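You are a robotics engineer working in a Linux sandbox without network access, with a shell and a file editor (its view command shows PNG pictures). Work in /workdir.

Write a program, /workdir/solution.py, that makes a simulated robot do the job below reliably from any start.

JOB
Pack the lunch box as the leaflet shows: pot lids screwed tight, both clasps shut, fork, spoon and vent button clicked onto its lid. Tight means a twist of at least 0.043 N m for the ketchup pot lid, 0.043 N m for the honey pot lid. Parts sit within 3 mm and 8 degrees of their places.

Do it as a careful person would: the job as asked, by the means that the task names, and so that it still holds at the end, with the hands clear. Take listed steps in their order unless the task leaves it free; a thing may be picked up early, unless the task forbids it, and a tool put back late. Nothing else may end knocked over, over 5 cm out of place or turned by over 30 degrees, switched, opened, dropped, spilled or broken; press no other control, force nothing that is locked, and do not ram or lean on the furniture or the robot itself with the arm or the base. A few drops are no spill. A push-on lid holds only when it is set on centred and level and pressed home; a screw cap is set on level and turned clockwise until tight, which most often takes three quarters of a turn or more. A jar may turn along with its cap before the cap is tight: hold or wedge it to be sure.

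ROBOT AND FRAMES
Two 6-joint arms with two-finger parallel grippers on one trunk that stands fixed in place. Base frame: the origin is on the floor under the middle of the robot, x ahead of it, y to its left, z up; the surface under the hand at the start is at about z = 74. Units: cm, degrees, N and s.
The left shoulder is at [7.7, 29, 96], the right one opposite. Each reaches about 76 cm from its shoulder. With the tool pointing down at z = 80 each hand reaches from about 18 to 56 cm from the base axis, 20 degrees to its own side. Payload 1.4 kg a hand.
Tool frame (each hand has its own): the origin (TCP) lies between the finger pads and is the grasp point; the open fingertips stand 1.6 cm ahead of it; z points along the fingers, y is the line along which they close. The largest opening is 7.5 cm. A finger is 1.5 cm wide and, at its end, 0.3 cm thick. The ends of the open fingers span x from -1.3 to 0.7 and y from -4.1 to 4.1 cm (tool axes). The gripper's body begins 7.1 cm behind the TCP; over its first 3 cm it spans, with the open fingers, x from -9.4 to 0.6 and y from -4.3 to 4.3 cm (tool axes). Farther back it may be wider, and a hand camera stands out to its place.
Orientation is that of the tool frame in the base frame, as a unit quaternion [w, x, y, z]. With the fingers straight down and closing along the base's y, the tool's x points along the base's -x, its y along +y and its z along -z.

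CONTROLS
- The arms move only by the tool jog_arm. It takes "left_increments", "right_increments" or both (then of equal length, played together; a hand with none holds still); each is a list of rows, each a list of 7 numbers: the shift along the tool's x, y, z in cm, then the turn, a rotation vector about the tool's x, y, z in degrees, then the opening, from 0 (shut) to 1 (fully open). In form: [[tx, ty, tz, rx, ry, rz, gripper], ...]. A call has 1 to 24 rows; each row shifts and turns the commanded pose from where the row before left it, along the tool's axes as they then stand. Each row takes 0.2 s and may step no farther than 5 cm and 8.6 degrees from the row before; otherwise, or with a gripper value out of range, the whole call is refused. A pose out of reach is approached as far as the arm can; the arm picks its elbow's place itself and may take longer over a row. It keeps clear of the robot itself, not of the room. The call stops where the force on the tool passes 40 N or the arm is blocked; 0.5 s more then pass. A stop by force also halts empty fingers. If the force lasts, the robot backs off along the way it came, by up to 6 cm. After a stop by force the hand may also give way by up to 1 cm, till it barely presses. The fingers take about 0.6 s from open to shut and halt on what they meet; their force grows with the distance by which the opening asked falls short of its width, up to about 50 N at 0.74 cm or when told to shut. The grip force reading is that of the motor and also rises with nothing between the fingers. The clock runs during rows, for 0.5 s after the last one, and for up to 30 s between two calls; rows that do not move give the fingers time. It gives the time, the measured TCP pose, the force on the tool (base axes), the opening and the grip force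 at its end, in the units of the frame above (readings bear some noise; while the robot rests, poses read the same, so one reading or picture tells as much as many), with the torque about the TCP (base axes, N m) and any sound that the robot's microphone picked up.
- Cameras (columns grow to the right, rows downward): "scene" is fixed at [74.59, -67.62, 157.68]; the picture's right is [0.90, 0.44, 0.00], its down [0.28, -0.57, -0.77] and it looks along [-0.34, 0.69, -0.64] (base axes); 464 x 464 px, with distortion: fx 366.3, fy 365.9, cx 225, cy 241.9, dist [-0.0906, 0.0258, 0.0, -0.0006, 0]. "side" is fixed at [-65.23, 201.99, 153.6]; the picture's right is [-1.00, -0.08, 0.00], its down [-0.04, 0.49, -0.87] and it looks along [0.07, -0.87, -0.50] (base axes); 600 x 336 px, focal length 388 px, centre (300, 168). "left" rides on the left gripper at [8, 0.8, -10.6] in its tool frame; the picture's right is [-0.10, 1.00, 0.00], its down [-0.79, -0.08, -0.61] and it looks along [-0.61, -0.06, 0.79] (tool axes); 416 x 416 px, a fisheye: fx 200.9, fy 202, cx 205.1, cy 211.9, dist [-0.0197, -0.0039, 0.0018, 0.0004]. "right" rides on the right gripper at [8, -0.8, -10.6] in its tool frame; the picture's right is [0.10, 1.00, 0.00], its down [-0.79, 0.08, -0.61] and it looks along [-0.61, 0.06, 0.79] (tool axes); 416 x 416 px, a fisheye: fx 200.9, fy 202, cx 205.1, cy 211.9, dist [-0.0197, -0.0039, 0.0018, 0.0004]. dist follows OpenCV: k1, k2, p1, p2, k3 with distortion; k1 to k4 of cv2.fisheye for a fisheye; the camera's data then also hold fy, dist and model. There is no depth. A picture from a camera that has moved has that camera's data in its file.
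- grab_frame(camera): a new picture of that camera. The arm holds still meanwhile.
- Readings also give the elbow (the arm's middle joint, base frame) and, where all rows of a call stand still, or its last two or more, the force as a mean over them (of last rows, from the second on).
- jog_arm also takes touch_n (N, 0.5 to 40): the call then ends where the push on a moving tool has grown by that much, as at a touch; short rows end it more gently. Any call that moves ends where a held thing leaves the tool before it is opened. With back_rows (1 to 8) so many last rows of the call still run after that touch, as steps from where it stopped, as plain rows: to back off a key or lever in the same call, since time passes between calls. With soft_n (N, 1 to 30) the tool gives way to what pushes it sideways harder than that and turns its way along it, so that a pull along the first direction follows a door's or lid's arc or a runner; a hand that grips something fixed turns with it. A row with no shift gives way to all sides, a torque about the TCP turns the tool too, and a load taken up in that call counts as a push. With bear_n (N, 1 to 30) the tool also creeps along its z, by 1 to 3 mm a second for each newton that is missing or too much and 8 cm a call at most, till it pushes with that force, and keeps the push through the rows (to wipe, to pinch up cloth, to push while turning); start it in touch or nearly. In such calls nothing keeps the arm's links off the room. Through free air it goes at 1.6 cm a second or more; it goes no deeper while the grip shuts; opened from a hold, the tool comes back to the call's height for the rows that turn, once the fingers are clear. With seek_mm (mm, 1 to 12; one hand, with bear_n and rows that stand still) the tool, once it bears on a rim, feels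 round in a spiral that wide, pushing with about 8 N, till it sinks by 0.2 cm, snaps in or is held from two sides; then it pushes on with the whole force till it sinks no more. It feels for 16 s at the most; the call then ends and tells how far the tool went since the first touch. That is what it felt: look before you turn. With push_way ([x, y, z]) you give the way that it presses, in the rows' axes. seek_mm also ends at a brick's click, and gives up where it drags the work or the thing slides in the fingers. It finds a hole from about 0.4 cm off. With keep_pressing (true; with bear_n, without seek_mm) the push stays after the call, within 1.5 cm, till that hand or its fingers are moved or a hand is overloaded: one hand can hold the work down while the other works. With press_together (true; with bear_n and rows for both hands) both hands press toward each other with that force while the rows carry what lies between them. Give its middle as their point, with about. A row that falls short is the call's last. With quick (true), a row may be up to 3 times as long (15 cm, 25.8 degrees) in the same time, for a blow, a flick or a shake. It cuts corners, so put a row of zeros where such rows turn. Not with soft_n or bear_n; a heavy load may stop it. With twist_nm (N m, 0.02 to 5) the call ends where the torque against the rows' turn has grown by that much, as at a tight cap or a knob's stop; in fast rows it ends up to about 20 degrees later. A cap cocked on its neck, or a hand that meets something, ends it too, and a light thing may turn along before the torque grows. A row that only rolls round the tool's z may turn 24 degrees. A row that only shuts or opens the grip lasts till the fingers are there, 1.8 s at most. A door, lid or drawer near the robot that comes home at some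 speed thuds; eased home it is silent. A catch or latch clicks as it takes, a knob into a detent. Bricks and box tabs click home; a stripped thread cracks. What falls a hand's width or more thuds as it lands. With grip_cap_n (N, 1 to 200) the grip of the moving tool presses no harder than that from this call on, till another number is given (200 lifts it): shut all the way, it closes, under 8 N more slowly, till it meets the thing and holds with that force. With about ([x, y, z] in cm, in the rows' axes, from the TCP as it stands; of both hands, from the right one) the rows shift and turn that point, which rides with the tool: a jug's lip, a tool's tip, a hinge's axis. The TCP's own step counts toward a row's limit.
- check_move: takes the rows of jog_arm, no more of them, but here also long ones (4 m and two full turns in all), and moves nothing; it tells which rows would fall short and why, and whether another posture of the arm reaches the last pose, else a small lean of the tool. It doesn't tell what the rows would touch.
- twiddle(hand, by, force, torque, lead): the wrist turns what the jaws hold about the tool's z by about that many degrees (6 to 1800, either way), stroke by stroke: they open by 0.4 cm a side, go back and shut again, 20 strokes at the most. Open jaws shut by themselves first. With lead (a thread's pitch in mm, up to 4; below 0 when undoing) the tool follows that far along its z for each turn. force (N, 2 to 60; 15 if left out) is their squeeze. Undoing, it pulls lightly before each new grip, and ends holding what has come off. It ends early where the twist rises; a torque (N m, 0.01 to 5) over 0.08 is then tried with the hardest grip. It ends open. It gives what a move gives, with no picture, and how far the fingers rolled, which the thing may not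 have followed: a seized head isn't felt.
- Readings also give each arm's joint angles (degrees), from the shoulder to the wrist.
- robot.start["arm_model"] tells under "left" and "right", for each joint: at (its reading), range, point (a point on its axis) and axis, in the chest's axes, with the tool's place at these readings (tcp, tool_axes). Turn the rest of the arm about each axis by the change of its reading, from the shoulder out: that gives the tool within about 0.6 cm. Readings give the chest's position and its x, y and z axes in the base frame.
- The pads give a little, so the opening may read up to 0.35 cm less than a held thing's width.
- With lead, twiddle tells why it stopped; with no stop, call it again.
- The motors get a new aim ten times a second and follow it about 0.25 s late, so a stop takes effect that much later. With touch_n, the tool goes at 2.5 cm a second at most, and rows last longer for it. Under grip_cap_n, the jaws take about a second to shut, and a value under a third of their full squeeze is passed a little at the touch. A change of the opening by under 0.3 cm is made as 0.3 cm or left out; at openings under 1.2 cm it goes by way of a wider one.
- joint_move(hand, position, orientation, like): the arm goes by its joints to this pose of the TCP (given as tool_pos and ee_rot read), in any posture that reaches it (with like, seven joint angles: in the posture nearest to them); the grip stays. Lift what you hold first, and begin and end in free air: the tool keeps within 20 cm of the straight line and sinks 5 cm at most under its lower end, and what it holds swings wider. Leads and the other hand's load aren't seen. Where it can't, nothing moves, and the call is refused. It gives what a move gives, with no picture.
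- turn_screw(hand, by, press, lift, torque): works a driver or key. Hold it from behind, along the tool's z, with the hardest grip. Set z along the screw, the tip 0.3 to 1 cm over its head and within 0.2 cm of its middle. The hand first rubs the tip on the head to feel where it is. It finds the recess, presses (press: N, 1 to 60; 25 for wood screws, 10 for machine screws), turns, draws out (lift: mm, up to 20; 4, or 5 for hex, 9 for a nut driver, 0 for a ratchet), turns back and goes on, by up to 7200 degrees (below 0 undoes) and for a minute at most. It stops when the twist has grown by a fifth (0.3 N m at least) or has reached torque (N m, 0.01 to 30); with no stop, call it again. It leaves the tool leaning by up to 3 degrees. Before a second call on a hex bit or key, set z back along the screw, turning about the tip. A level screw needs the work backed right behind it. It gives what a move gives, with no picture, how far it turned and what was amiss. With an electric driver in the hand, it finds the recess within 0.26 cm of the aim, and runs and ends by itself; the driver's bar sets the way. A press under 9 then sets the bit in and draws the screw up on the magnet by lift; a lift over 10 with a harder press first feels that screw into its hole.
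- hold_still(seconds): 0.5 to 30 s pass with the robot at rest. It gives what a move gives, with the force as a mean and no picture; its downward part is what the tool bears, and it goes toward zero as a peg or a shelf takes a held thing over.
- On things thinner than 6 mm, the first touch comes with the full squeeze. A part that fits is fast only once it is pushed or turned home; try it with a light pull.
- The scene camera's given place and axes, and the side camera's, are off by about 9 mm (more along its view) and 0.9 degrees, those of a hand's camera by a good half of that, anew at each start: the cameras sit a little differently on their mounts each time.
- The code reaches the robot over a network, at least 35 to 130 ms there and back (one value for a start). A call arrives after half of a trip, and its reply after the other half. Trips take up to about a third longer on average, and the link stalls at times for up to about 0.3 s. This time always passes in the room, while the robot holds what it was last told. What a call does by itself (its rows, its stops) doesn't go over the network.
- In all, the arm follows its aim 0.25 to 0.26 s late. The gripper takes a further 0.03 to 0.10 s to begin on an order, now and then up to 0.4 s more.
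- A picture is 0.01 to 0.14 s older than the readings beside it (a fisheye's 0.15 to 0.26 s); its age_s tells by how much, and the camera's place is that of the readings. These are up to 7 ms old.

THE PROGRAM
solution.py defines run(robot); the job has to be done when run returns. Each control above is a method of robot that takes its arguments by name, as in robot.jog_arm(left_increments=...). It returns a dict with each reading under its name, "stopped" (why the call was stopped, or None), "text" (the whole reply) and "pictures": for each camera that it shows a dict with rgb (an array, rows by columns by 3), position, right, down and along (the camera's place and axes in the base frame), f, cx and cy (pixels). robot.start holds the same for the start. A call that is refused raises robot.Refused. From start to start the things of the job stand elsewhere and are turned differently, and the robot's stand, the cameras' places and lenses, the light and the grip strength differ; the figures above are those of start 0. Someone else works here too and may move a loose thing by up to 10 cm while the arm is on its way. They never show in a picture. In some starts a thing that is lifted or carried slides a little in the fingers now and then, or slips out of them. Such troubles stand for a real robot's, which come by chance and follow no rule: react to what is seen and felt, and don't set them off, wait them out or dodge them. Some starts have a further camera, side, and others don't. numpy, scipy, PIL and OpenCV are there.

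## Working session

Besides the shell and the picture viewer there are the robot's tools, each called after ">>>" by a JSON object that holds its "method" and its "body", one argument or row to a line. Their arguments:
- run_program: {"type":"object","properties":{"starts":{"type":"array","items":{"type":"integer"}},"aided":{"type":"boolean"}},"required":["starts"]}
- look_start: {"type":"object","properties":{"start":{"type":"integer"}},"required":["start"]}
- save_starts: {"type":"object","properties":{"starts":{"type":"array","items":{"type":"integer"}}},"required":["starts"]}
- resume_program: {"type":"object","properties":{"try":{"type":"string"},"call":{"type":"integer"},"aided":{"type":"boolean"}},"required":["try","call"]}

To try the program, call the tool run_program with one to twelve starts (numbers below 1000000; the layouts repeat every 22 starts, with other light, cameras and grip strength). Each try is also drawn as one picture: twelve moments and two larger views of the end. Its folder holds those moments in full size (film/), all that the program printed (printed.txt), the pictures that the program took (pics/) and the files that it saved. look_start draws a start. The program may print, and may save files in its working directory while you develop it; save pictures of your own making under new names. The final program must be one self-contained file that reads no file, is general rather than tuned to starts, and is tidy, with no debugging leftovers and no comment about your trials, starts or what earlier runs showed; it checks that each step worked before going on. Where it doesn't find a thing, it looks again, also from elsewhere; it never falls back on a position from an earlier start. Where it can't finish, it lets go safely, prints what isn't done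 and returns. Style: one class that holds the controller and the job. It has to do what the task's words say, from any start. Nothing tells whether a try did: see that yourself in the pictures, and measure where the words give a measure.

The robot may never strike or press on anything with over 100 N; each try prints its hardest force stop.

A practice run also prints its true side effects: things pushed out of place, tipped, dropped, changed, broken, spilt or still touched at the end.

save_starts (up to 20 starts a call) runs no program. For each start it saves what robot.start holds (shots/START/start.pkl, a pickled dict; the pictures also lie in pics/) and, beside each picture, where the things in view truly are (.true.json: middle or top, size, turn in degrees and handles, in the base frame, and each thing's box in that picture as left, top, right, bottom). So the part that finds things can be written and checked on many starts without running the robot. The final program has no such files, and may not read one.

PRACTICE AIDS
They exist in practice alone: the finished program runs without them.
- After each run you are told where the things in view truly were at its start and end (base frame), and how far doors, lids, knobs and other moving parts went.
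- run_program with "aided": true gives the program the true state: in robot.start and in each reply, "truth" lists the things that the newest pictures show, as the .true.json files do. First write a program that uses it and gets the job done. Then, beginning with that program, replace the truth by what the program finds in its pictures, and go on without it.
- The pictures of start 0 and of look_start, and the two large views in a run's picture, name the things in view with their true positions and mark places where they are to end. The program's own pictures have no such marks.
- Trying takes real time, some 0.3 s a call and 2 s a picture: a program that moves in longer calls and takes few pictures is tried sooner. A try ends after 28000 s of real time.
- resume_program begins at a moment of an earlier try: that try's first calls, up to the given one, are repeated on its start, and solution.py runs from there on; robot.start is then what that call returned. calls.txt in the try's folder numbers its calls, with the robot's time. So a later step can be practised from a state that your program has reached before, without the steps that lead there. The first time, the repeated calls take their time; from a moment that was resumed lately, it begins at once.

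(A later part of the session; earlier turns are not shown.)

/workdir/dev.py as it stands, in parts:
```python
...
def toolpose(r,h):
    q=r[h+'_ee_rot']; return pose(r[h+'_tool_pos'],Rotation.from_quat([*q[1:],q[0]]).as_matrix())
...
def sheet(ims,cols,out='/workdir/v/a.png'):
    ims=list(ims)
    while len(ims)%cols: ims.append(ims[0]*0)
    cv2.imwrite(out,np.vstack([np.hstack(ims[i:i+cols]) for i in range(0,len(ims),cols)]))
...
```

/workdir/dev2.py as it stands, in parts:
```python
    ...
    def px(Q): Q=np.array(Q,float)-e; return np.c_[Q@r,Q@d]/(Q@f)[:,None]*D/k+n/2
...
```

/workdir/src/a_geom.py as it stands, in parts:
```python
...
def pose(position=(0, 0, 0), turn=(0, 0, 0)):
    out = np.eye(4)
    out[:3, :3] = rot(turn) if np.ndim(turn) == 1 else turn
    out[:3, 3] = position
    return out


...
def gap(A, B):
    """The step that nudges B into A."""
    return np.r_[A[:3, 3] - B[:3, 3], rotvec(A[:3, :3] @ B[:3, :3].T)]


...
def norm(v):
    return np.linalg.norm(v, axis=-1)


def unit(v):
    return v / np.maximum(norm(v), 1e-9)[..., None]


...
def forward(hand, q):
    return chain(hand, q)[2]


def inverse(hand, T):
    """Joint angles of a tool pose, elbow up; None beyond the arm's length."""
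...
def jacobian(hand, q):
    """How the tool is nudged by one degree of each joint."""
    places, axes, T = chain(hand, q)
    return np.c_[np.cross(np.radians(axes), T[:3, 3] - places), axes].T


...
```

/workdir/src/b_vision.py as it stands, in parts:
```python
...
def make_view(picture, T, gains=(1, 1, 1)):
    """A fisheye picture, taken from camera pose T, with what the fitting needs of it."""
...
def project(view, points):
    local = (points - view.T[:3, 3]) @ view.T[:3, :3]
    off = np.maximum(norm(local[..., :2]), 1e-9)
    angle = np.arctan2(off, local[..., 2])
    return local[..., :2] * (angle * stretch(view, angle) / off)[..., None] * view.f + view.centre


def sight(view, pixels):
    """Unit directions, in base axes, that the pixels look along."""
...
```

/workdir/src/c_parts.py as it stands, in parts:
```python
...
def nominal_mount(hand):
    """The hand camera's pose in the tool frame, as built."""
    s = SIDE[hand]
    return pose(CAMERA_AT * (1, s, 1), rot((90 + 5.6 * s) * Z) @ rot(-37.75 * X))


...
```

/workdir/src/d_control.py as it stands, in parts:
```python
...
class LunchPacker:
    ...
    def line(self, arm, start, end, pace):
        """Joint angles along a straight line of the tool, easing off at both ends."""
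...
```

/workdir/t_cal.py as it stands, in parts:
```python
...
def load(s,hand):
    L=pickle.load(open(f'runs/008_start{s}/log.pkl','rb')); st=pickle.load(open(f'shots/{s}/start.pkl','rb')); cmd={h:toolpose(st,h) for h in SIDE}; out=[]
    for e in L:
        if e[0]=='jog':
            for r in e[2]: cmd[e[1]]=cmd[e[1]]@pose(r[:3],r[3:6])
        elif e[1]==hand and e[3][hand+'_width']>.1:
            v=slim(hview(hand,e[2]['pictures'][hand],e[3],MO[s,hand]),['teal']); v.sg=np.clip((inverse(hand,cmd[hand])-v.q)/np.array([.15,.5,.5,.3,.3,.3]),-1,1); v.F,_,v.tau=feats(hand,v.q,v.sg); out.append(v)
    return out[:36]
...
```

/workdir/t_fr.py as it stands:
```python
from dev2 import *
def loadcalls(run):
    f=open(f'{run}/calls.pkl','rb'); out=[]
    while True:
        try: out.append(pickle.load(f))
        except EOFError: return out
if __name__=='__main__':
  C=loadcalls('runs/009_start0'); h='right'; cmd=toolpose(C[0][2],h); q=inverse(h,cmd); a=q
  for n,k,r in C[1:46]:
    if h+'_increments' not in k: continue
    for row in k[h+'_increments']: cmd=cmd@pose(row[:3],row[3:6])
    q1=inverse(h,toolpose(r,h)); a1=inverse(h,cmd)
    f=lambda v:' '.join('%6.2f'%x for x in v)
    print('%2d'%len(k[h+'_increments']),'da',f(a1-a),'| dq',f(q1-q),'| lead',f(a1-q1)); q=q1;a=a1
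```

>>> {"method": "run_program", "body": {
  "starts": [0],
  "aided": true
}}

```text
start 0: the program ran to its end; ended at 558 s after 549 calls; force stops 0; side effects: none; picture: runs/010_start0/film.png
truly, at the start (base frame, cm): lunch box middle [50.6, 1.6, 77.6], turned -96.0 degrees; divider middle [51.0, -15.3, 77.5], turned -88.0 degrees; divider middle [51.2, -19.7, 77.5], turned -88.0 degrees; ice pack middle [48.3, -29.3, 75.5], turned -177.0 degrees; egg bread finger middle [58.5, -28.2, 75.6], turned -102.0 degrees; egg bread finger middle [41.5, -28.1, 75.6], turned 163.0 degrees; pink snack cup middle [30.5, 4.2, 76.1], turned -113.0 degrees; purple snack cup middle [28.2, -10.7, 76.1], turned 140.0 degrees; cherry tomato middle [38.7, -13.9, 76.2], turned -88.0 degrees; round cheese middle [53.8, 19.1, 75.8], turned -90.0 degrees; ketchup pot middle [38.5, 21.8, 76.5], turned 92.0 degrees; honey pot middle [25.4, 36.5, 76.5], turned 170.0 degrees; lunch box lid middle [45.6, 33.3, 76.2], turned 2.0 degrees; ketchup pot lid middle [23.6, 29.4, 75.2], turned -61.0 degrees; honey pot lid middle [26.3, 45.4, 74.6], turned 23.0 degrees; lunch fork middle [37.5, 12.6, 75.3], turned -88.0 degrees
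truly, at the end (base frame, cm): lunch box middle [50.6, 1.6, 77.6], turned -96.0 degrees; divider middle [51.0, -15.3, 77.5], turned -88.0 degrees; divider middle [51.2, -19.7, 77.5], turned -88.0 degrees; ice pack middle [48.3, -29.3, 75.5], turned -177.0 degrees; egg bread finger middle [58.5, -28.2, 75.6], turned -102.0 degrees; egg bread finger middle [41.5, -28.1, 75.6], turned 163.0 degrees; pink snack cup middle [30.5, 4.2, 76.1], turned -113.0 degrees; purple snack cup middle [28.2, -10.7, 76.1], turned 140.0 degrees; cherry tomato middle [38.7, -13.9, 76.2], turned -88.0 degrees; round cheese middle [53.8, 19.1, 75.8], turned -90.0 degrees; ketchup pot middle [38.5, 21.8, 76.5], turned 92.0 degrees; honey pot middle [25.4, 36.5, 76.5], turned 170.0 degrees; lunch box lid middle [45.6, 33.3, 76.2], turned 2.0 degrees; ketchup pot lid middle [23.6, 29.4, 75.2], turned -61.0 degrees; honey pot lid middle [26.3, 45.4, 74.6], turned 23.0 degrees; lunch fork middle [37.5, 12.6, 75.3], turned -88.0 degrees
22 22 2.698753263088612 [ 76.77  21.2  102.23] [  9.21  52.04  61.48 -21.92  99.35   0.5 ]
14 22 2.7681567607291946 [ 76.1   11.69 102.19] [ 16.57  55.4   55.24 -19.08  98.71   0.54]
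6 22 2.768156760729207 [ 75.58   3.69 102.19] [ 24.23  64.65  37.39 -10.42 106.36   0.96]
6 15 2.7681567607291995 [71.95  3.69 96.21] [ 25.8   56.75  66.61 -31.66 107.92   1.05]
14 15 2.768156760729187 [72.47 11.69 96.21] [ 17.71  51.    77.87 -37.23  99.85   0.6 ]
21 15 2.698753263088617 [73.08 20.2  96.24] [ 10.97  48.66  82.28 -39.27 101.11   0.59]
29 15 2.698753263088617 [73.6  28.2  96.24] [  2.06  47.88  83.81 -40.07  92.21   0.11]
```

```bash
cd /workdir && python3 - <<'E'
from dev2 import *
L=pickle.load(open('runs/010_start0/steps.pkl','rb'))
for j in range(6):
    print('joint',j+1)
    S=[(l,L[i+1]) for i,l in enumerate(L) if l[0]=='s' and l[1]==j]
    for k in range(0,len(S),4):
        g=S[k:k+4]
        print('  %.2f'%g[0][0][2],'dq',np.array([(l[4]-l[3])[j] for l,_ in g]),'lead',np.array([(l[5]-l[4])[j]*np.sign(l[2]) for l,_ in g]),'others',np.array([np.abs(np.delete(l[4]-l[3],j)).max() for l,_ in g]),'centre',np.array([np.abs(c[4]-c[3]).max() for _,c in g]))
P=pickle.load(open('runs/010_start0/leaf.pkl','rb'))
up=unit(np.array([15.7,0,25.9])); ims=[]
for (pic,T),(y,s) in zip(P,[(22,22),(14,22),(6,22),(6,15),(14,15),(21,15),(29,15)]):
    ims.append(cv2.resize(pic['rgb'][::-1,::-1,::-1][200:],None,fx=1.5,fy=1.5,interpolation=cv2.INTER_CUBIC))
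sheet(ims,2)
E
```

```text
joint 1
  0.30 dq [ 0.13 -0.19  0.18 -0.09] lead [0.17 0.11 0.12 0.21] others [0.26 0.06 0.17 0.1 ] centre [0.05 0.   0.21 0.13]
  0.45 dq [ 0.3  -0.26  0.25 -0.25] lead [0.15 0.19 0.2  0.2 ] others [0.08 0.15 0.14 0.21] centre [0.07 0.06 0.06 0.06]
  0.60 dq [ 0.24 -0.32  0.29 -0.3 ] lead [0.36 0.28 0.31 0.3 ] others [0.13 0.1  0.09 0.04] centre [0.1  0.04 0.06 0.07]
  0.70 dq [ 0.43 -0.46  0.37 -0.41] lead [0.27 0.24 0.33 0.29] others [0.09 0.12 0.1  0.1 ] centre [0.05 0.06 0.07 0.07]
  0.80 dq [ 0.46 -0.54  0.44 -0.61] lead [0.34 0.26 0.36 0.19] others [0.17 0.34 0.29 0.09] centre [0.14 0.09 0.11 0.04]
  0.90 dq [ 0.51 -0.74  0.45 -0.56] lead [0.39 0.16 0.45 0.34] others [0.18 0.48 0.18 0.16] centre [0.1  0.23 0.18 0.24]
  1.00 dq [ 0.62 -0.86  0.68 -0.77] lead [0.38 0.14 0.32 0.23] others [0.44 0.23 0.06 0.39] centre [0.21 0.74 0.09 0.17]
  1.20 dq [ 0.84 -0.99  0.9  -0.98] lead [0.36 0.21 0.3  0.22] others [0.27 0.16 0.25 0.15] centre [0.2  0.22 0.25 0.17]
  1.50 dq [ 1.08 -1.16  1.19 -1.38] lead [0.42 0.34 0.31 0.12] others [0.48 0.1  0.25 0.05] centre [0.11 0.13 0.11 0.06]
  2.00 dq [ 1.76 -1.78  1.71 -1.96] lead [0.24 0.22 0.29 0.04] others [0.09 0.07 0.07 0.18] centre [0.07 0.22 0.07 0.03]
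  3.00 dq [ 2.65 -2.92  2.58 -3.05] lead [ 0.35  0.08  0.42 -0.05] others [0.36 0.2  0.4  0.15] centre [0.08 0.   0.18 0.  ]
joint 2
  0.30 dq [ 0.    0.1  -0.06 -0.05] lead [0.3  0.4  0.36 0.25] others [0.18 0.07 0.3  0.1 ] centre [0.15 0.12 0.11 0.06]
  0.45 dq [ 0.08  0.01 -0.04 -0.09] lead [0.37 0.46 0.49 0.36] others [0.11 0.06 0.14 0.19] centre [0.   0.16 0.05 0.11]
  0.60 dq [ 0.04 -0.01  0.02  0.08] lead [0.56 0.59 0.58 0.68] others [0.16 0.04 0.07 0.2 ] centre [0.19 0.33 0.19 0.31]
  0.70 dq [ 0.04  0.07  0.02 -0.03] lead [0.66 0.77 0.68 0.67] others [0.02 0.43 0.11 0.02] centre [0.18 0.18 0.11 0.17]
  0.80 dq [ 0.01 -0.06 -0.   -0.16] lead [0.79 0.74 0.8  0.64] others [0.23 0.16 0.19 0.37] centre [0.12 0.06 0.02 0.06]
  0.90 dq [ 0.14 -0.09  0.2   0.12] lead [0.76 0.81 0.7  1.02] others [0.07 0.31 0.12 0.23] centre [0.27 0.15 0.12 0.08]
  1.00 dq [ 0.14 -0.11  0.27 -0.21] lead [0.86 0.89 0.73 0.79] others [0.14 0.09 0.23 0.28] centre [0.1  0.18 0.06 0.14]
  1.20 dq [-0.02 -0.09  0.05 -0.19] lead [1.22 1.11 1.15 1.01] others [0.19 0.09 0.15 0.09] centre [0.09 0.17 0.16 0.12]
  1.50 dq [ 0.96 -0.25  0.3  -0.69] lead [0.54 1.25 1.2  0.81] others [0.1  0.12 0.26 0.26] centre [0.11 0.15 0.1  0.11]
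  2.00 dq [ 1.23 -0.99  1.31 -0.91] lead [0.77 1.01 0.69 1.09] others [0.12 0.15 0.06 0.26] centre [0.07 0.11 0.04 0.14]
  3.00 dq [ 1.6  -2.28  1.83 -2.41] lead [1.4  0.72 1.17 0.59] others [0.87 0.2  0.57 0.38] centre [0.28 0.34 0.58 0.15]
joint 3
  0.30 dq [ 0.59 -0.03  0.53  0.  ] lead [-0.29  0.27 -0.23  0.3 ] others [0.35 0.11 0.21 0.  ] centre [0.14 0.02 0.02 0.02]
  0.45 dq [ 0.29 -0.05 -0.03 -0.01] lead [0.16 0.4  0.48 0.44] others [0.1  0.06 0.03 0.02] centre [0.09 0.06 0.05 0.02]
  0.60 dq [ 0.02 -0.21  0.61 -0.18] lead [ 0.58  0.39 -0.01  0.42] others [0.06 0.13 0.07 0.18] centre [0.02 0.17 0.   0.04]
  0.70 dq [ 0.86 -0.24  0.22 -0.26] lead [-0.16  0.46  0.48  0.44] others [0.21 0.09 0.07 0.13] centre [0.07 0.03 0.02 0.11]
  0.80 dq [ 0.34 -0.57  0.75 -0.19] lead [0.46 0.23 0.05 0.61] others [0.14 0.08 0.06 0.11] centre [0.06 0.11 0.05 0.11]
  0.90 dq [0.47 0.12 0.49 0.05] lead [0.43 1.02 0.41 0.95] others [0.06 0.16 0.1  0.1 ] centre [0.09 0.15 0.08 0.03]
  1.00 dq [ 0.71 -0.47  0.97 -0.7 ] lead [0.29 0.53 0.03 0.3 ] others [0.07 0.12 0.17 0.2 ] centre [0.09 0.15 0.   0.05]
  1.20 dq [ 0.98 -0.43  1.24 -1.09] lead [ 0.22  0.77 -0.04  0.11] others [0.07 0.16 0.04 0.17] centre [0.07 0.02 0.02 0.02]
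  1.50 dq [ 1.17 -0.81  0.91 -1.19] lead [0.33 0.69 0.59 0.31] others [0.1  0.14 0.09 0.14] centre [0.13 0.2  0.1  0.07]
  2.00 dq [ 1.87 -1.67  0.99 -1.28] lead [0.13 0.33 1.01 0.72] others [0.22 0.1  0.23 0.09] centre [0.15 0.07 0.02 0.04]
  3.00 dq [ 2.39 -2.29  2.15 -2.6 ] lead [0.61 0.71 0.85 0.4 ] others [0.18 0.28 0.25 0.19] centre [0.07 0.11 0.05 0.05]
joint 4
  0.30 dq [ 0.19 -0.37  0.3  -0.21] lead [ 0.11 -0.07 -0.    0.09] others [0.08 0.13 0.1  0.07] centre [0.02 0.1  0.13 0.05]
  0.45 dq [ 0.34 -0.27  0.29 -0.14] lead [0.11 0.18 0.16 0.31] others [0.1  0.11 0.1  0.09] centre [0.   0.03 0.   0.11]
  0.60 dq [ 0.16  0.03  0.47 -0.27] lead [0.44 0.63 0.13 0.33] others [0.21 0.15 0.21 0.07] centre [0.16 0.11 0.05 0.13]
  0.70 dq [ 0.47 -0.29  0.39 -0.18] lead [0.23 0.41 0.31 0.52] others [0.11 0.1  0.1  0.1 ] centre [0.11 0.14 0.07 0.19]
  0.80 dq [ 0.51 -0.29  0.43 -0.1 ] lead [0.29 0.51 0.37 0.7 ] others [0.23 0.16 0.05 0.06] centre [0.08 0.11 0.06 0.13]
  0.90 dq [ 0.74 -0.72  0.4  -0.52] lead [0.16 0.18 0.5  0.38] others [0.12 0.11 0.11 0.08] centre [0.05 0.18 0.08 0.27]
  1.00 dq [ 0.55 -0.61  0.55 -0.69] lead [0.45 0.39 0.45 0.31] others [0.32 0.15 0.11 0.11] centre [0.05 0.18 0.04 0.12]
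  1.20 dq [ 0.74 -0.52  0.61 -0.58] lead [0.46 0.68 0.59 0.62] others [0.09 0.1  0.07 0.11] centre [0.07 0.12 0.06 0.15]
  1.50 dq [ 1.18 -0.81  1.23 -0.89] lead [0.32 0.69 0.27 0.61] others [0.09 0.18 0.03 0.1 ] centre [0.02 0.13 0.08 0.14]
  2.00 dq [ 1.96 -1.38  1.75 -1.64] lead [0.04 0.62 0.25 0.36] others [0.11 0.19 0.07 0.13] centre [0.05 0.1  0.11 0.11]
  3.00 dq [ 2.86 -2.73  2.83 -2.63] lead [0.14 0.27 0.17 0.37] others [0.06 0.13 0.1  0.17] centre [0.05 0.03 0.04 0.18]
joint 5
  0.30 dq [ 0.04 -0.01  0.01 -0.01] lead [0.26 0.29 0.29 0.29] others [0.14 0.04 0.11 0.12] centre [0.02 0.09 0.04 0.04]
  0.45 dq [ 0.11 -0.22  0.21 -0.12] lead [0.34 0.23 0.24 0.33] others [0.08 0.1  0.13 0.06] centre [0.02 0.04 0.1  0.06]
  0.60 dq [ 0.15 -0.11  0.22 -0.22] lead [0.45 0.49 0.38 0.38] others [0.1  0.05 0.06 0.07] centre [0.14 0.03 0.03 0.05]
  0.70 dq [ 0.14 -0.15  0.12 -0.34] lead [0.56 0.55 0.58 0.36] others [0.08 0.15 0.09 0.16] centre [0.03 0.15 0.11 0.11]
  0.80 dq [ 0.26 -0.61  0.35 -0.61] lead [0.54 0.19 0.45 0.19] others [0.08 0.1  0.08 0.11] centre [0.16 0.14 0.11 0.03]
  0.90 dq [ 0.46 -0.61  0.26 -0.69] lead [0.44 0.29 0.64 0.21] others [0.15 0.1  0.05 0.16] centre [0.25 0.11 0.23 0.11]
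  1.00 dq [ 0.62 -0.59  0.33 -0.62] lead [0.38 0.41 0.67 0.38] others [0.07 0.07 0.17 0.15] centre [0.16 0.16 0.09 0.14]
  1.20 dq [ 0.62 -0.72  0.58 -0.83] lead [0.58 0.48 0.62 0.37] others [0.05 0.08 0.15 0.04] centre [0.03 0.15 0.02 0.05]
  1.50 dq [ 0.98 -1.09  0.77 -1.2 ] lead [0.52 0.41 0.73 0.3 ] others [0.1  0.09 0.14 0.02] centre [0.14 0.14 0.27 0.11]
  2.00 dq [ 1.7  -1.71  1.59 -1.7 ] lead [0.3  0.29 0.41 0.3 ] others [0.06 0.11 0.11 0.1 ] centre [0.12 0.09 0.03 0.06]
  3.00 dq [ 2.43 -2.43  2.42 -2.79] lead [0.57 0.57 0.58 0.21] others [0.13 0.15 0.1  0.08] centre [0.11 0.13 0.14 0.14]
joint 6
  0.30 dq [ 0.09 -0.04  0.01 -0.01] lead [0.21 0.26 0.29 0.29] others [0.04 0.04 0.02 0.04] centre [0.   0.04 0.02 0.  ]
  0.45 dq [ 0.13 -0.09  0.18 -0.1 ] lead [0.32 0.36 0.27 0.35] others [0.04 0.03 0.05 0.01] centre [0.11 0.02 0.   0.05]
  0.60 dq [ 0.15 -0.25  0.21 -0.38] lead [0.45 0.35 0.39 0.22] others [0.17 0.08 0.02 0.07] centre [0.02 0.02 0.04 0.08]
  0.70 dq [ 0.21 -0.3   0.19 -0.17] lead [0.49 0.4  0.51 0.53] others [0.04 0.04 0.21 0.15] centre [0.02 0.14 0.12 0.17]
  0.80 dq [ 0.49 -0.3   0.51 -0.24] lead [0.31 0.5  0.29 0.56] others [0.08 0.06 0.07 0.16] centre [0.02 0.16 0.1  0.02]
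  0.90 dq [ 0.56 -0.32  0.46 -0.37] lead [0.34 0.58 0.44 0.53] others [0.17 0.21 0.18 0.05] centre [0.02 0.09 0.02 0.14]
  1.00 dq [ 0.52 -0.56  0.59 -0.74] lead [0.48 0.44 0.41 0.26] others [0.12 0.05 0.27 0.19] centre [0.02 0.13 0.11 0.05]
  1.20 dq [ 0.64 -0.78  0.59 -0.82] lead [0.56 0.42 0.61 0.38] others [0.06 0.13 0.07 0.06] centre [0.09 0.11 0.05 0.15]
  1.50 dq [ 0.93 -1.16  1.05 -1.16] lead [0.57 0.34 0.45 0.34] others [0.07 0.1  0.05 0.09] centre [0.13 0.09 0.02 0.03]
  2.00 dq [ 1.33 -1.71  1.52 -1.64] lead [0.67 0.29 0.48 0.36] others [0.07 0.24 0.19 0.04] centre [0.11 0.04 0.1  0.02]
  3.00 dq [ 2.52 -2.42  2.55 -2.59] lead [0.48 0.58 0.45 0.41] others [0.04 0.17 0.07 0.34] centre [0.1  0.17 0.04 0.05]
```

View /workdir/v/a.png

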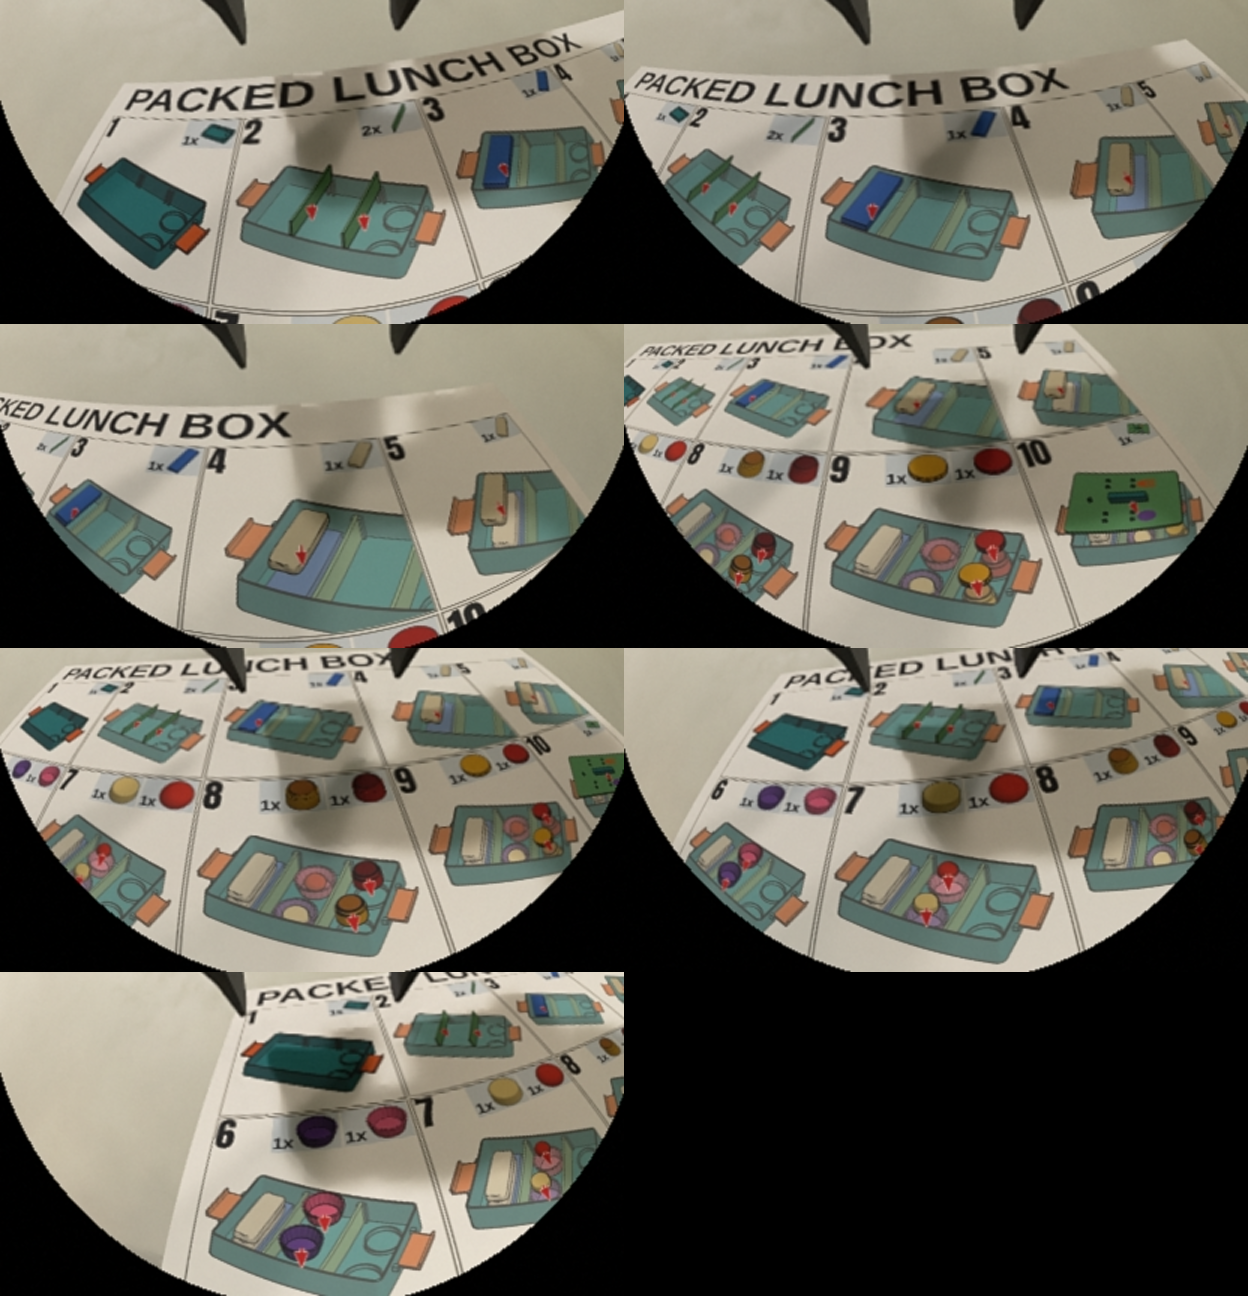

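```bash
cd /workdir && python3 - <<'E'
from t_fr import *
L=pickle.load(open('runs/010_start0/steps.pkl','rb')); h='right'
C=loadcalls('runs/010_start0')
for n,k,r in C[3:14]: print(r['right_tool_pos'],r['right_ee_rot'],r['right_joint angles'],inverse(h,toolpose(r,h)),r['clock'])
d=np.array([gap(forward(h,l[4]),forward(h,l[3])) for l in L if l[0]=='c']); print('centre rms',np.sqrt((d**2).mean(0)),'median',np.median(np.abs(d),0))
for j in range(6):
    o=[]
    for l in L:
        if l[0]=='s' and l[1]==j:
            g=gap(forward(h,l[4]),forward(h,l[3])); J=jacobian(h,l[3])[:,j]; W=np.r_[1,1,1,.1,.1,.1]**2; a=(J*W)@g/((J*W)@J); o.append(np.r_[g-a*J,abs(l[2])-a*np.sign(l[2]),abs(l[2])])
    o=np.array(o); print(j+1,'J',J[:3],'off-path rms',np.sqrt((o[:,:6]**2).mean(0)),'lead',o[o[:,7]>.95,6].mean().round(2),o[o[:,7]>.95,6].std().round(2))
J=np.array([np.delete(r['right_joint angles'],2)-inverse(h,toolpose(r,h)) for n,k,r in C[3:500]]); print(J.mean(0),J.std(0))
E
```

```text
[43.89, -7.79, 86.11] [0.039, -0.176, 0.984, 0.012] [29.5, 47.0, 0.0, 65.0, 63.3, 90.1, 9.3] [29.53 47.03 64.89 63.41 90.19  9.24] 6.6
[43.84, -7.71, 86.1] [0.04, -0.176, 0.983, 0.012] [29.6, 47.0, 0.0, 65.0, 63.3, 90.1, 9.3] [29.66 46.89 65.15 63.18 90.23  9.35] 7.8
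[43.86, -7.75, 86.1] [0.04, -0.176, 0.983, 0.012] [29.6, 47.0, 0.0, 65.0, 63.3, 90.1, 9.3] [29.6  46.88 65.16 63.18 90.23  9.29] 8.5
[43.93, -7.87, 86.12] [0.04, -0.174, 0.984, 0.012] [29.4, 47.0, 0.0, 65.0, 63.3, 90.1, 9.3] [29.41 46.88 65.13 63.22 90.22  9.35] 9.7
[43.93, -7.87, 86.12] [0.04, -0.174, 0.984, 0.012] [29.4, 47.0, 0.0, 65.0, 63.3, 90.1, 9.3] [29.41 46.88 65.13 63.22 90.22  9.35] 10.5
[43.85, -7.74, 86.1] [0.039, -0.175, 0.984, 0.012] [29.6, 46.9, 0.0, 65.1, 63.3, 90.1, 9.3] [29.6  47.   64.96 63.37 90.2   9.42] 11.7
[43.86, -7.89, 86.03] [0.038, -0.175, 0.984, 0.012] [29.4, 47.0, 0.0, 65.2, 63.3, 90.1, 9.3] [29.42 46.98 65.17 63.28 90.14  9.24] 12.4
[43.87, -7.96, 86.05] [0.038, -0.174, 0.984, 0.012] [29.3, 47.0, 0.0, 65.2, 63.3, 90.1, 9.3] [29.33 46.9  65.27 63.26 90.14  9.26] 13.6
[43.84, -7.96, 86.05] [0.038, -0.174, 0.984, 0.012] [29.3, 46.9, 0.0, 65.2, 63.3, 90.1, 9.3] [29.34 46.82 65.4  63.21 90.14  9.28] 14.4
[43.74, -7.75, 86.02] [0.038, -0.176, 0.984, 0.012] [29.6, 46.9, 0.0, 65.2, 63.3, 90.1, 9.3] [29.65 46.89 65.35 63.19 90.16  9.36] 15.6
[43.75, -7.78, 86.02] [0.038, -0.175, 0.984, 0.012] [29.6, 46.9, 0.0, 65.2, 63.3, 90.1, 9.3] [29.6  46.87 65.39 63.18 90.16  9.42] 16.4
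centre rms [0.03 0.03 0.03 0.06 0.07 0.06] median [0.01 0.01 0.01 0.   0.   0.  ]
1 J [-0.36  0.63  0.  ] off-path rms [0.06 0.03 0.04 0.07 0.1  0.08] lead 0.25 0.12
2 J [-0.24 -0.12 -0.66] off-path rms [0.05 0.03 0.02 0.06 0.14 0.06] lead 0.98 0.26
3 J [-0.54 -0.26 -0.27] off-path rms [0.02 0.02 0.03 0.07 0.07 0.07] lead 0.46 0.22
4 J [-0.36 -0.17  0.15] off-path rms [0.02 0.02 0.03 0.07 0.07 0.06] lead 0.34 0.2
5 J [ 0.12 -0.27 -0.01] off-path rms [0.02 0.01 0.02 0.1  0.08 0.08] lead 0.45 0.11
6 J [-0.02  0.07  0.  ] off-path rms [0.03 0.01 0.02 0.04 0.07 0.1 ] lead 0.48 0.14
[-0.    0.01 -0.01 -0.    0.   -0.  ] [0.04 0.06 0.09 0.08 0.05 0.05]
```

```bash
cd /workdir
cat > t_leaf.py <<'E'
from dev2 import *
P=pickle.load(open('runs/010_start0/leaf.pkl','rb')); up=unit(np.array([15.7,0,25.9])); n=np.array([-up[2],0,up[0]]); rt=unit(np.array([-.065,-1,0]))
def rect(i,px,size=8.5,N=(760,560)):
    pic,T=P[i]; v=make_view(pic,T@nominal_mount('left')); d=sight(v,[415-px[0],415-px[1]]); e=v.T[:3,3]; c=e+d*((np.array([64.2,0,74.3])-e)@n)/(d@n)
    a,b=np.meshgrid(np.arange(N[0])-N[0]/2,np.arange(N[1])-N[1]/2); G=c+(a[...,None]*rt-b[...,None]*up)*size/N[0]
    im=cv2.remap(v.rgb,project(v,G).astype(np.float32),None,cv2.INTER_LANCZOS4); return np.ascontiguousarray((255*(im/215).clip(0,1)**.9).astype(np.uint8)[...,::-1])
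IM=[rect(5,(215,200+168)),rect(4,(208,200+164)),rect(2,(222,200+155)),rect(3,(210,200+162))]
if __name__=='__main__':
    for im in IM:
        for x in range(0,760,50): cv2.line(im,(x,0),(x,6),(0,0,0)); cv2.putText(im,str(x),(x-12,18),0,.4,(0,0,0))
        for y in range(0,560,50): cv2.line(im,(0,y),(6,y),(0,0,0)); cv2.putText(im,str(y),(8,y+4),0,.4,(0,0,0))
    sheet(IM,2)
E
python3 t_leaf.py
```

```text
(no output)
```

View /workdir/v/a.png

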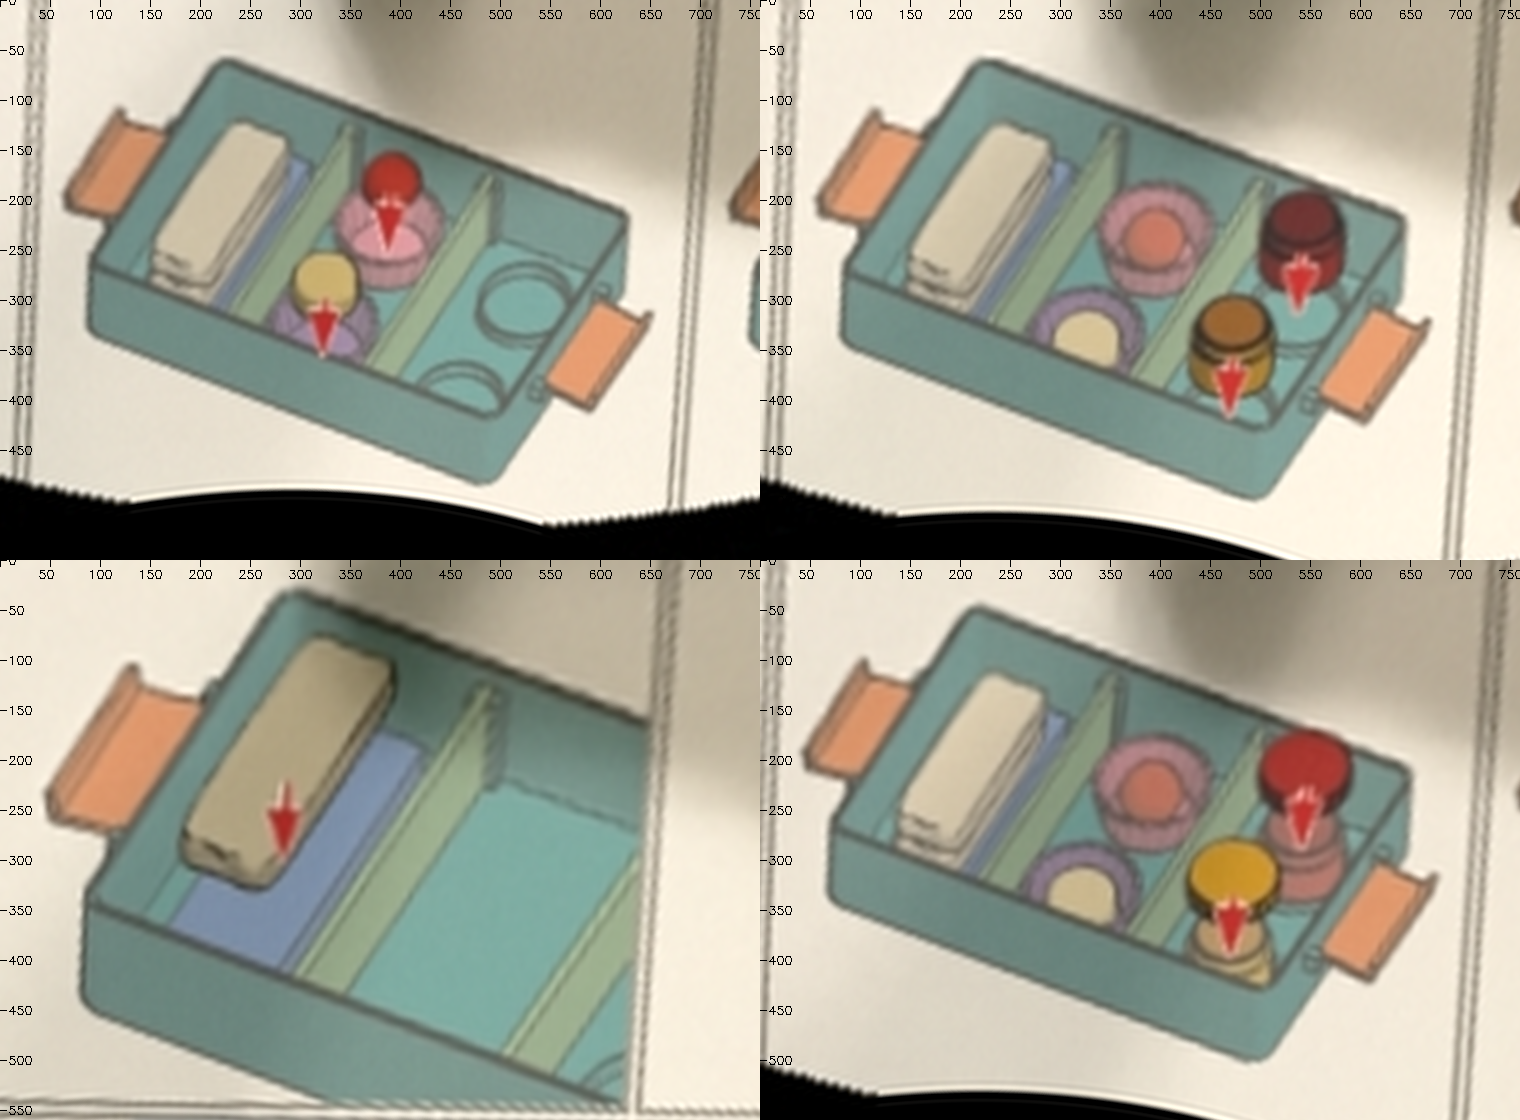

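```bash
cd /workdir && cat > t_leaf2.py <<'E'
from t_leaf import *
from scipy.optimize import minimize
from scipy.ndimage import map_coordinates
def seg(a,b,n=None): a,b=np.array(a,float),np.array(b,float); return np.linspace(a,b,n or int(norm(a-b)*4)+2)
def circ(c,r,a0=0,a1=360): a=np.radians(np.linspace(a0,a1,60)); return np.c_[np.cos(a)*r,np.sin(a)*r,0*a]+c
rim=np.r_[seg((-10.5,7.35,5.6),(6,7.35,5.6)),seg((-10.5,-7.35,5.6),(10.5,-7.35,5.6)),seg((-11.6,-6.5,5.6),(-11.6,6.5,5.6)),seg((11.6,-6.5,5.6),(11.6,6.5,5.6)),seg((-10.5,-7.25,.1),(10.5,-7.25,.1))]
picks=[[(222,56),(632,213),(495,420),(88,264),(85,330),(491,489)],[(220,56),(651,219),(505,433),(81,265),(79,338),(500,503)],None,[(215,43),(658,210),(507,432),(68,264),(66,340),(503,507)]]
W=np.array([(-11.6,7.35,5.6),(11.6,7.35,5.6),(11.6,-7.35,5.6),(-11.6,-7.35,5.6),(-11.6,-7.35,0),(11.6,-7.35,0)])
out=[]
for k in (0,1,3):
    im=IM[k]; g=im.astype(float).max(2); R=cv2.GaussianBlur(g,(0,0),7)-cv2.GaussianBlur(g,(0,0),2)
    A=np.linalg.lstsq(np.c_[W,np.ones(6)],np.array(picks[k],float),rcond=None)[0]
    def pr(x,P): 
        q=np.c_[P,np.ones(len(P))]@(A+x[:8].reshape(4,2)*np.array([[.1],[.15],[.3],[1]]))-(380,280); return q/(1+q@x[8:10]*1e-5)[:,None]+(380,280)
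    sc=lambda q:-map_coordinates(R,q[:,::-1].T,order=1).mean()
    x=minimize(lambda x:sc(pr(x,rim))+.002*x[8:]@x[8:],np.zeros(10),method='Powell').x
    def place(name,f,x0):
        best=min((minimize(lambda y:sc(pr(x,f(y))),np.array(x0)+np.random.default_rng(i).normal(0,.1,len(x0)),method='Nelder-Mead',options=dict(initial_simplex=np.array(x0)+np.random.default_rng(i).normal(0,.12,(len(x0)+1,len(x0))))) for i in range(6)),key=lambda r:r.fun); print(k,name,best.x,round(best.fun,1)); return f(best.x)
    L=[rim]
    L+=[place('bread top',lambda y:np.r_[seg((-1.7,-4,0),(-1.7,4,0)),seg((1.6,-4,0),(1.6,4,0)),seg((-1.2,4.75,0),(1.2,4.75,0),30),seg((-1.2,-4.7,0),(1.2,-4.7,0),30)]+(y[0],y[1],4.8),(-7.8,0))]
    L+=[place('ice',lambda y:np.r_[seg((2.1,-5,-1.3),(2.1,6,-1.3)),seg((2,-5,0),(2,6,0)),seg((.7,6.2,0),(1.8,6.2,0),40)]+(y[0],y[1],1.65),(-7.8,0))]
    L+=[place('pink',lambda y:circ((y[0],y[1],2.9),2.78,-10,190),(0,3.5))]
    L+=[place('purple',lambda y:circ((y[0],y[1],2.9),2.78,-10,190),(0,-3.5))]
    L+=[place('div',lambda y:np.r_[seg((y[0]-.2,-6,4.8),(y[0]-.2,6,4.8)),seg((y[0]+.2,-6,4.8),(y[0]+.2,6,4.8))],(-3.9,))]
    L+=[place('div',lambda y:np.r_[seg((y[0]-.2,-6,4.8),(y[0]-.2,6,4.8)),seg((y[0]+.2,-6,4.8),(y[0]+.2,6,4.8))],(3.9,))]
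    if k==0: L+=[place('ring',lambda y:circ((y[0],y[1],.85),2.3),(7.8,3.58))]
    o=im.copy()
    for q in pr(x,np.concatenate(L)): cv2.circle(o,tuple(np.int32(q*16)),16,(0,255,255),-1,cv2.LINE_AA,4)
    out.append(o)
sheet(out[:2],2)
E
python3 t_leaf2.py
```

```text
0 bread top [-7.92  0.18] -11.6
0 ice [-7.78  0.25] -6.6
0 pink [0.09 3.55] -8.2
0 purple [ 0.08 -3.73] -7.1
0 div [-4.47] -3.8
0 div [3.34] -3.9
0 ring [7.84 3.73] -14.9
1 bread top [-7.93  0.17] -12.0
1 ice [-7.81  0.28] -6.4
1 pink [0.03 3.65] -13.8
1 purple [ 0.04 -3.65] -13.2
1 div [-4.45] -3.4
1 div [3.34] -3.8
3 bread top [-7.94  0.16] -11.3
3 ice [-7.98  0.26] -6.3
3 pink [-0.09  3.63] -12.6
3 purple [-0.02 -3.67] -11.8
3 div [-4.46] -3.2
3 div [3.33] -3.3
```

View /workdir/v/a.png

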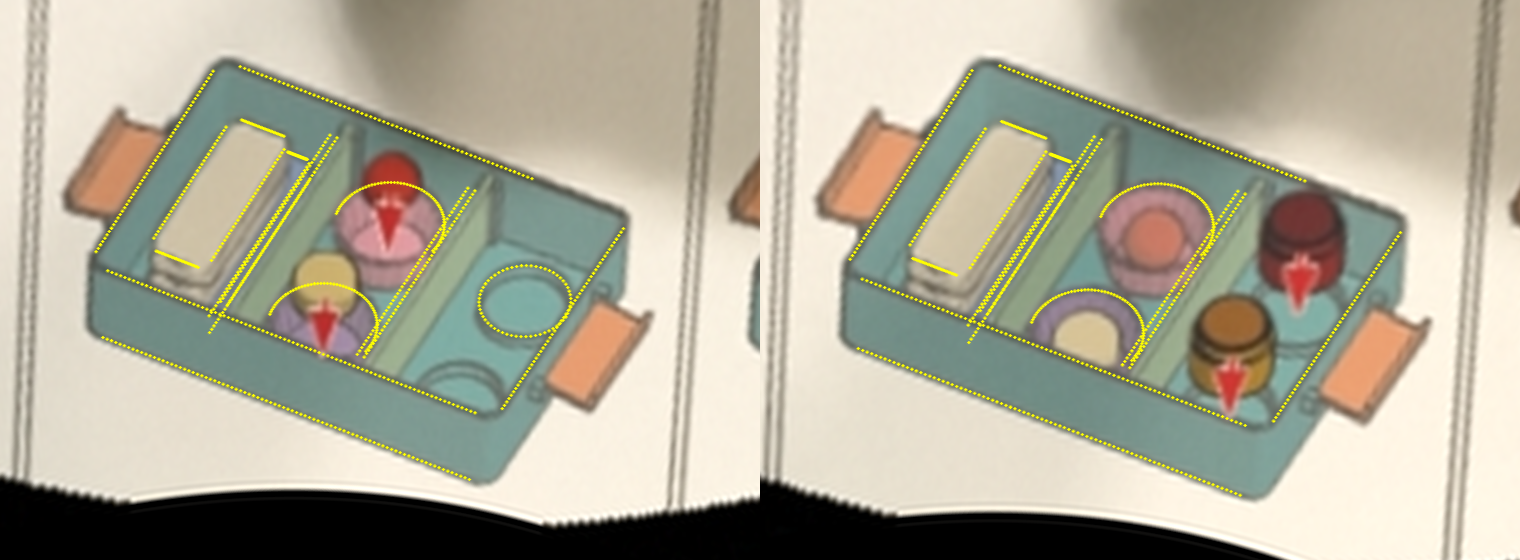

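```bash
cd /workdir
python3 - <<'E'
from t_fr import *
C=loadcalls('runs/009_start0'); h='right'; cmd=toolpose(C[0][2],h); o=[]
for i,(n,k,r) in enumerate(C[1:]):
    if h+'_increments' not in k: continue
    for row in k[h+'_increments']: cmd=cmd@pose(row[:3],row[3:6])
    q=inverse(h,toolpose(r,h)); a=inverse(h,cmd); J=jacobian(h,q); F=np.array(r.get(h+'_mean force',r[h+'_wrist_force'])); M=np.array(r[h+'_torque'])
    tau=J[:3].T@F*57.3/100+J[3:].T@M
    if norm(F)>12 or i>len(C)-22: print(i,'lead',a-q,'tau',tau,'F',F,M,r['stopped'])
    if r['stopped']: break
    o.append(np.r_[a-q,tau])
o=np.array(o)
for j in range(6): c=np.polyfit(o[:-6,j],o[:-6,6+j],1); print(j,c,np.std(o[:-6,6+j]-np.polyval(c,o[:-6,j])),np.std(o[:-6,6+j]))
E
```

```text
109 lead [ 0.25  0.76  0.87 -0.63  0.37 -0.5 ] tau [-0.01 -0.56 -0.16  0.15 -0.03  0.02] F [-0.7 -0.2  1.5] [ 0.02  0.   -0.05] None
110 lead [-0.22  0.45  0.91 -0.86 -0.27  0.05] tau [ 0.25 -0.63 -0.35  0.06 -0.02 -0.07] F [-0.2  0.4  1.7] [-0.08  0.04  0.06] None
111 lead [ 0.08  0.85  0.37 -0.51 -0.23  0.1 ] tau [ 0.09 -0.58 -0.44  0.05  0.   -0.04] F [0.3 0.3 2.2] [-0.05  0.02  0.05] None
112 lead [-0.27  0.75  0.05 -0.21  0.33 -0.59] tau [ 0.01  0.01 -0.03  0.   -0.08  0.04] F [0.1 0.2 0. ] [ 0.03  0.06 -0.03] None
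113 lead [-0.07  0.53 -0.21 -0.35 -0.04 -0.03] tau [-0.19  0.2   1.08  0.8   0.1  -0.04] F [-2.45 -1.84  1.51] [0.01 0.02 0.  ] None
114 lead [-0.04  0.82  0.08 -0.93 -0.04 -0.  ] tau [-0.09 -0.85  0.04  0.48  0.05 -0.03] F [-1.22 -0.95  4.22] [ 0.03 -0.07  0.01] None
115 lead [ 0.08  2.42  0.51 -3.08 -0.02  0.  ] tau [ 0.07 -2.29  0.08  1.34 -0.04  0.  ] F [-3.52 -1.29 11.58] [ 0.01 -0.1   0.  ] None
116 lead [-0.02  3.67  1.37 -5.7  -0.13 -0.1 ] tau [-0.11 -4.17 -0.42  2.06  0.06  0.01] F [-4.32 -2.24 19.95] [-0.03 -0.09 -0.03] None
117 lead [ -0.03   6.01   2.61 -10.81  -0.13  -0.11] tau [-0.08 -7.65 -2.27  2.52  0.02  0.01] F [-3.51 -1.78 32.73] [ 0.   -0.23 -0.02] None
118 lead [  0.24  10.07   2.98 -17.09  -0.89   0.16] tau [-0.01 -1.46 -1.58 -0.43  0.1  -0.01] F [2.6 1.  3.7] [-0.08 -0.04  0.02] stopped in row 2 (right hand): the force on the tool passed its limit at 48 N (the readings are from after the stop); the commanded pose is now the measured one
0 [-0.5   0.02] 0.21966132896333615 0.25155717012129764
1 [-0.22 -0.05] 0.7002766919086333 0.718851060231013
2 [-1.4  -0.08] 0.8267757235353451 1.1574737932898433
3 [0.41 0.14] 0.7856880511580882 0.7998384345760595
4 [-0.08 -0.  ] 0.10329033881288269 0.108126502587329
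5 [-0.07 -0.01] 0.09469290246429247 0.09753306527496469
```

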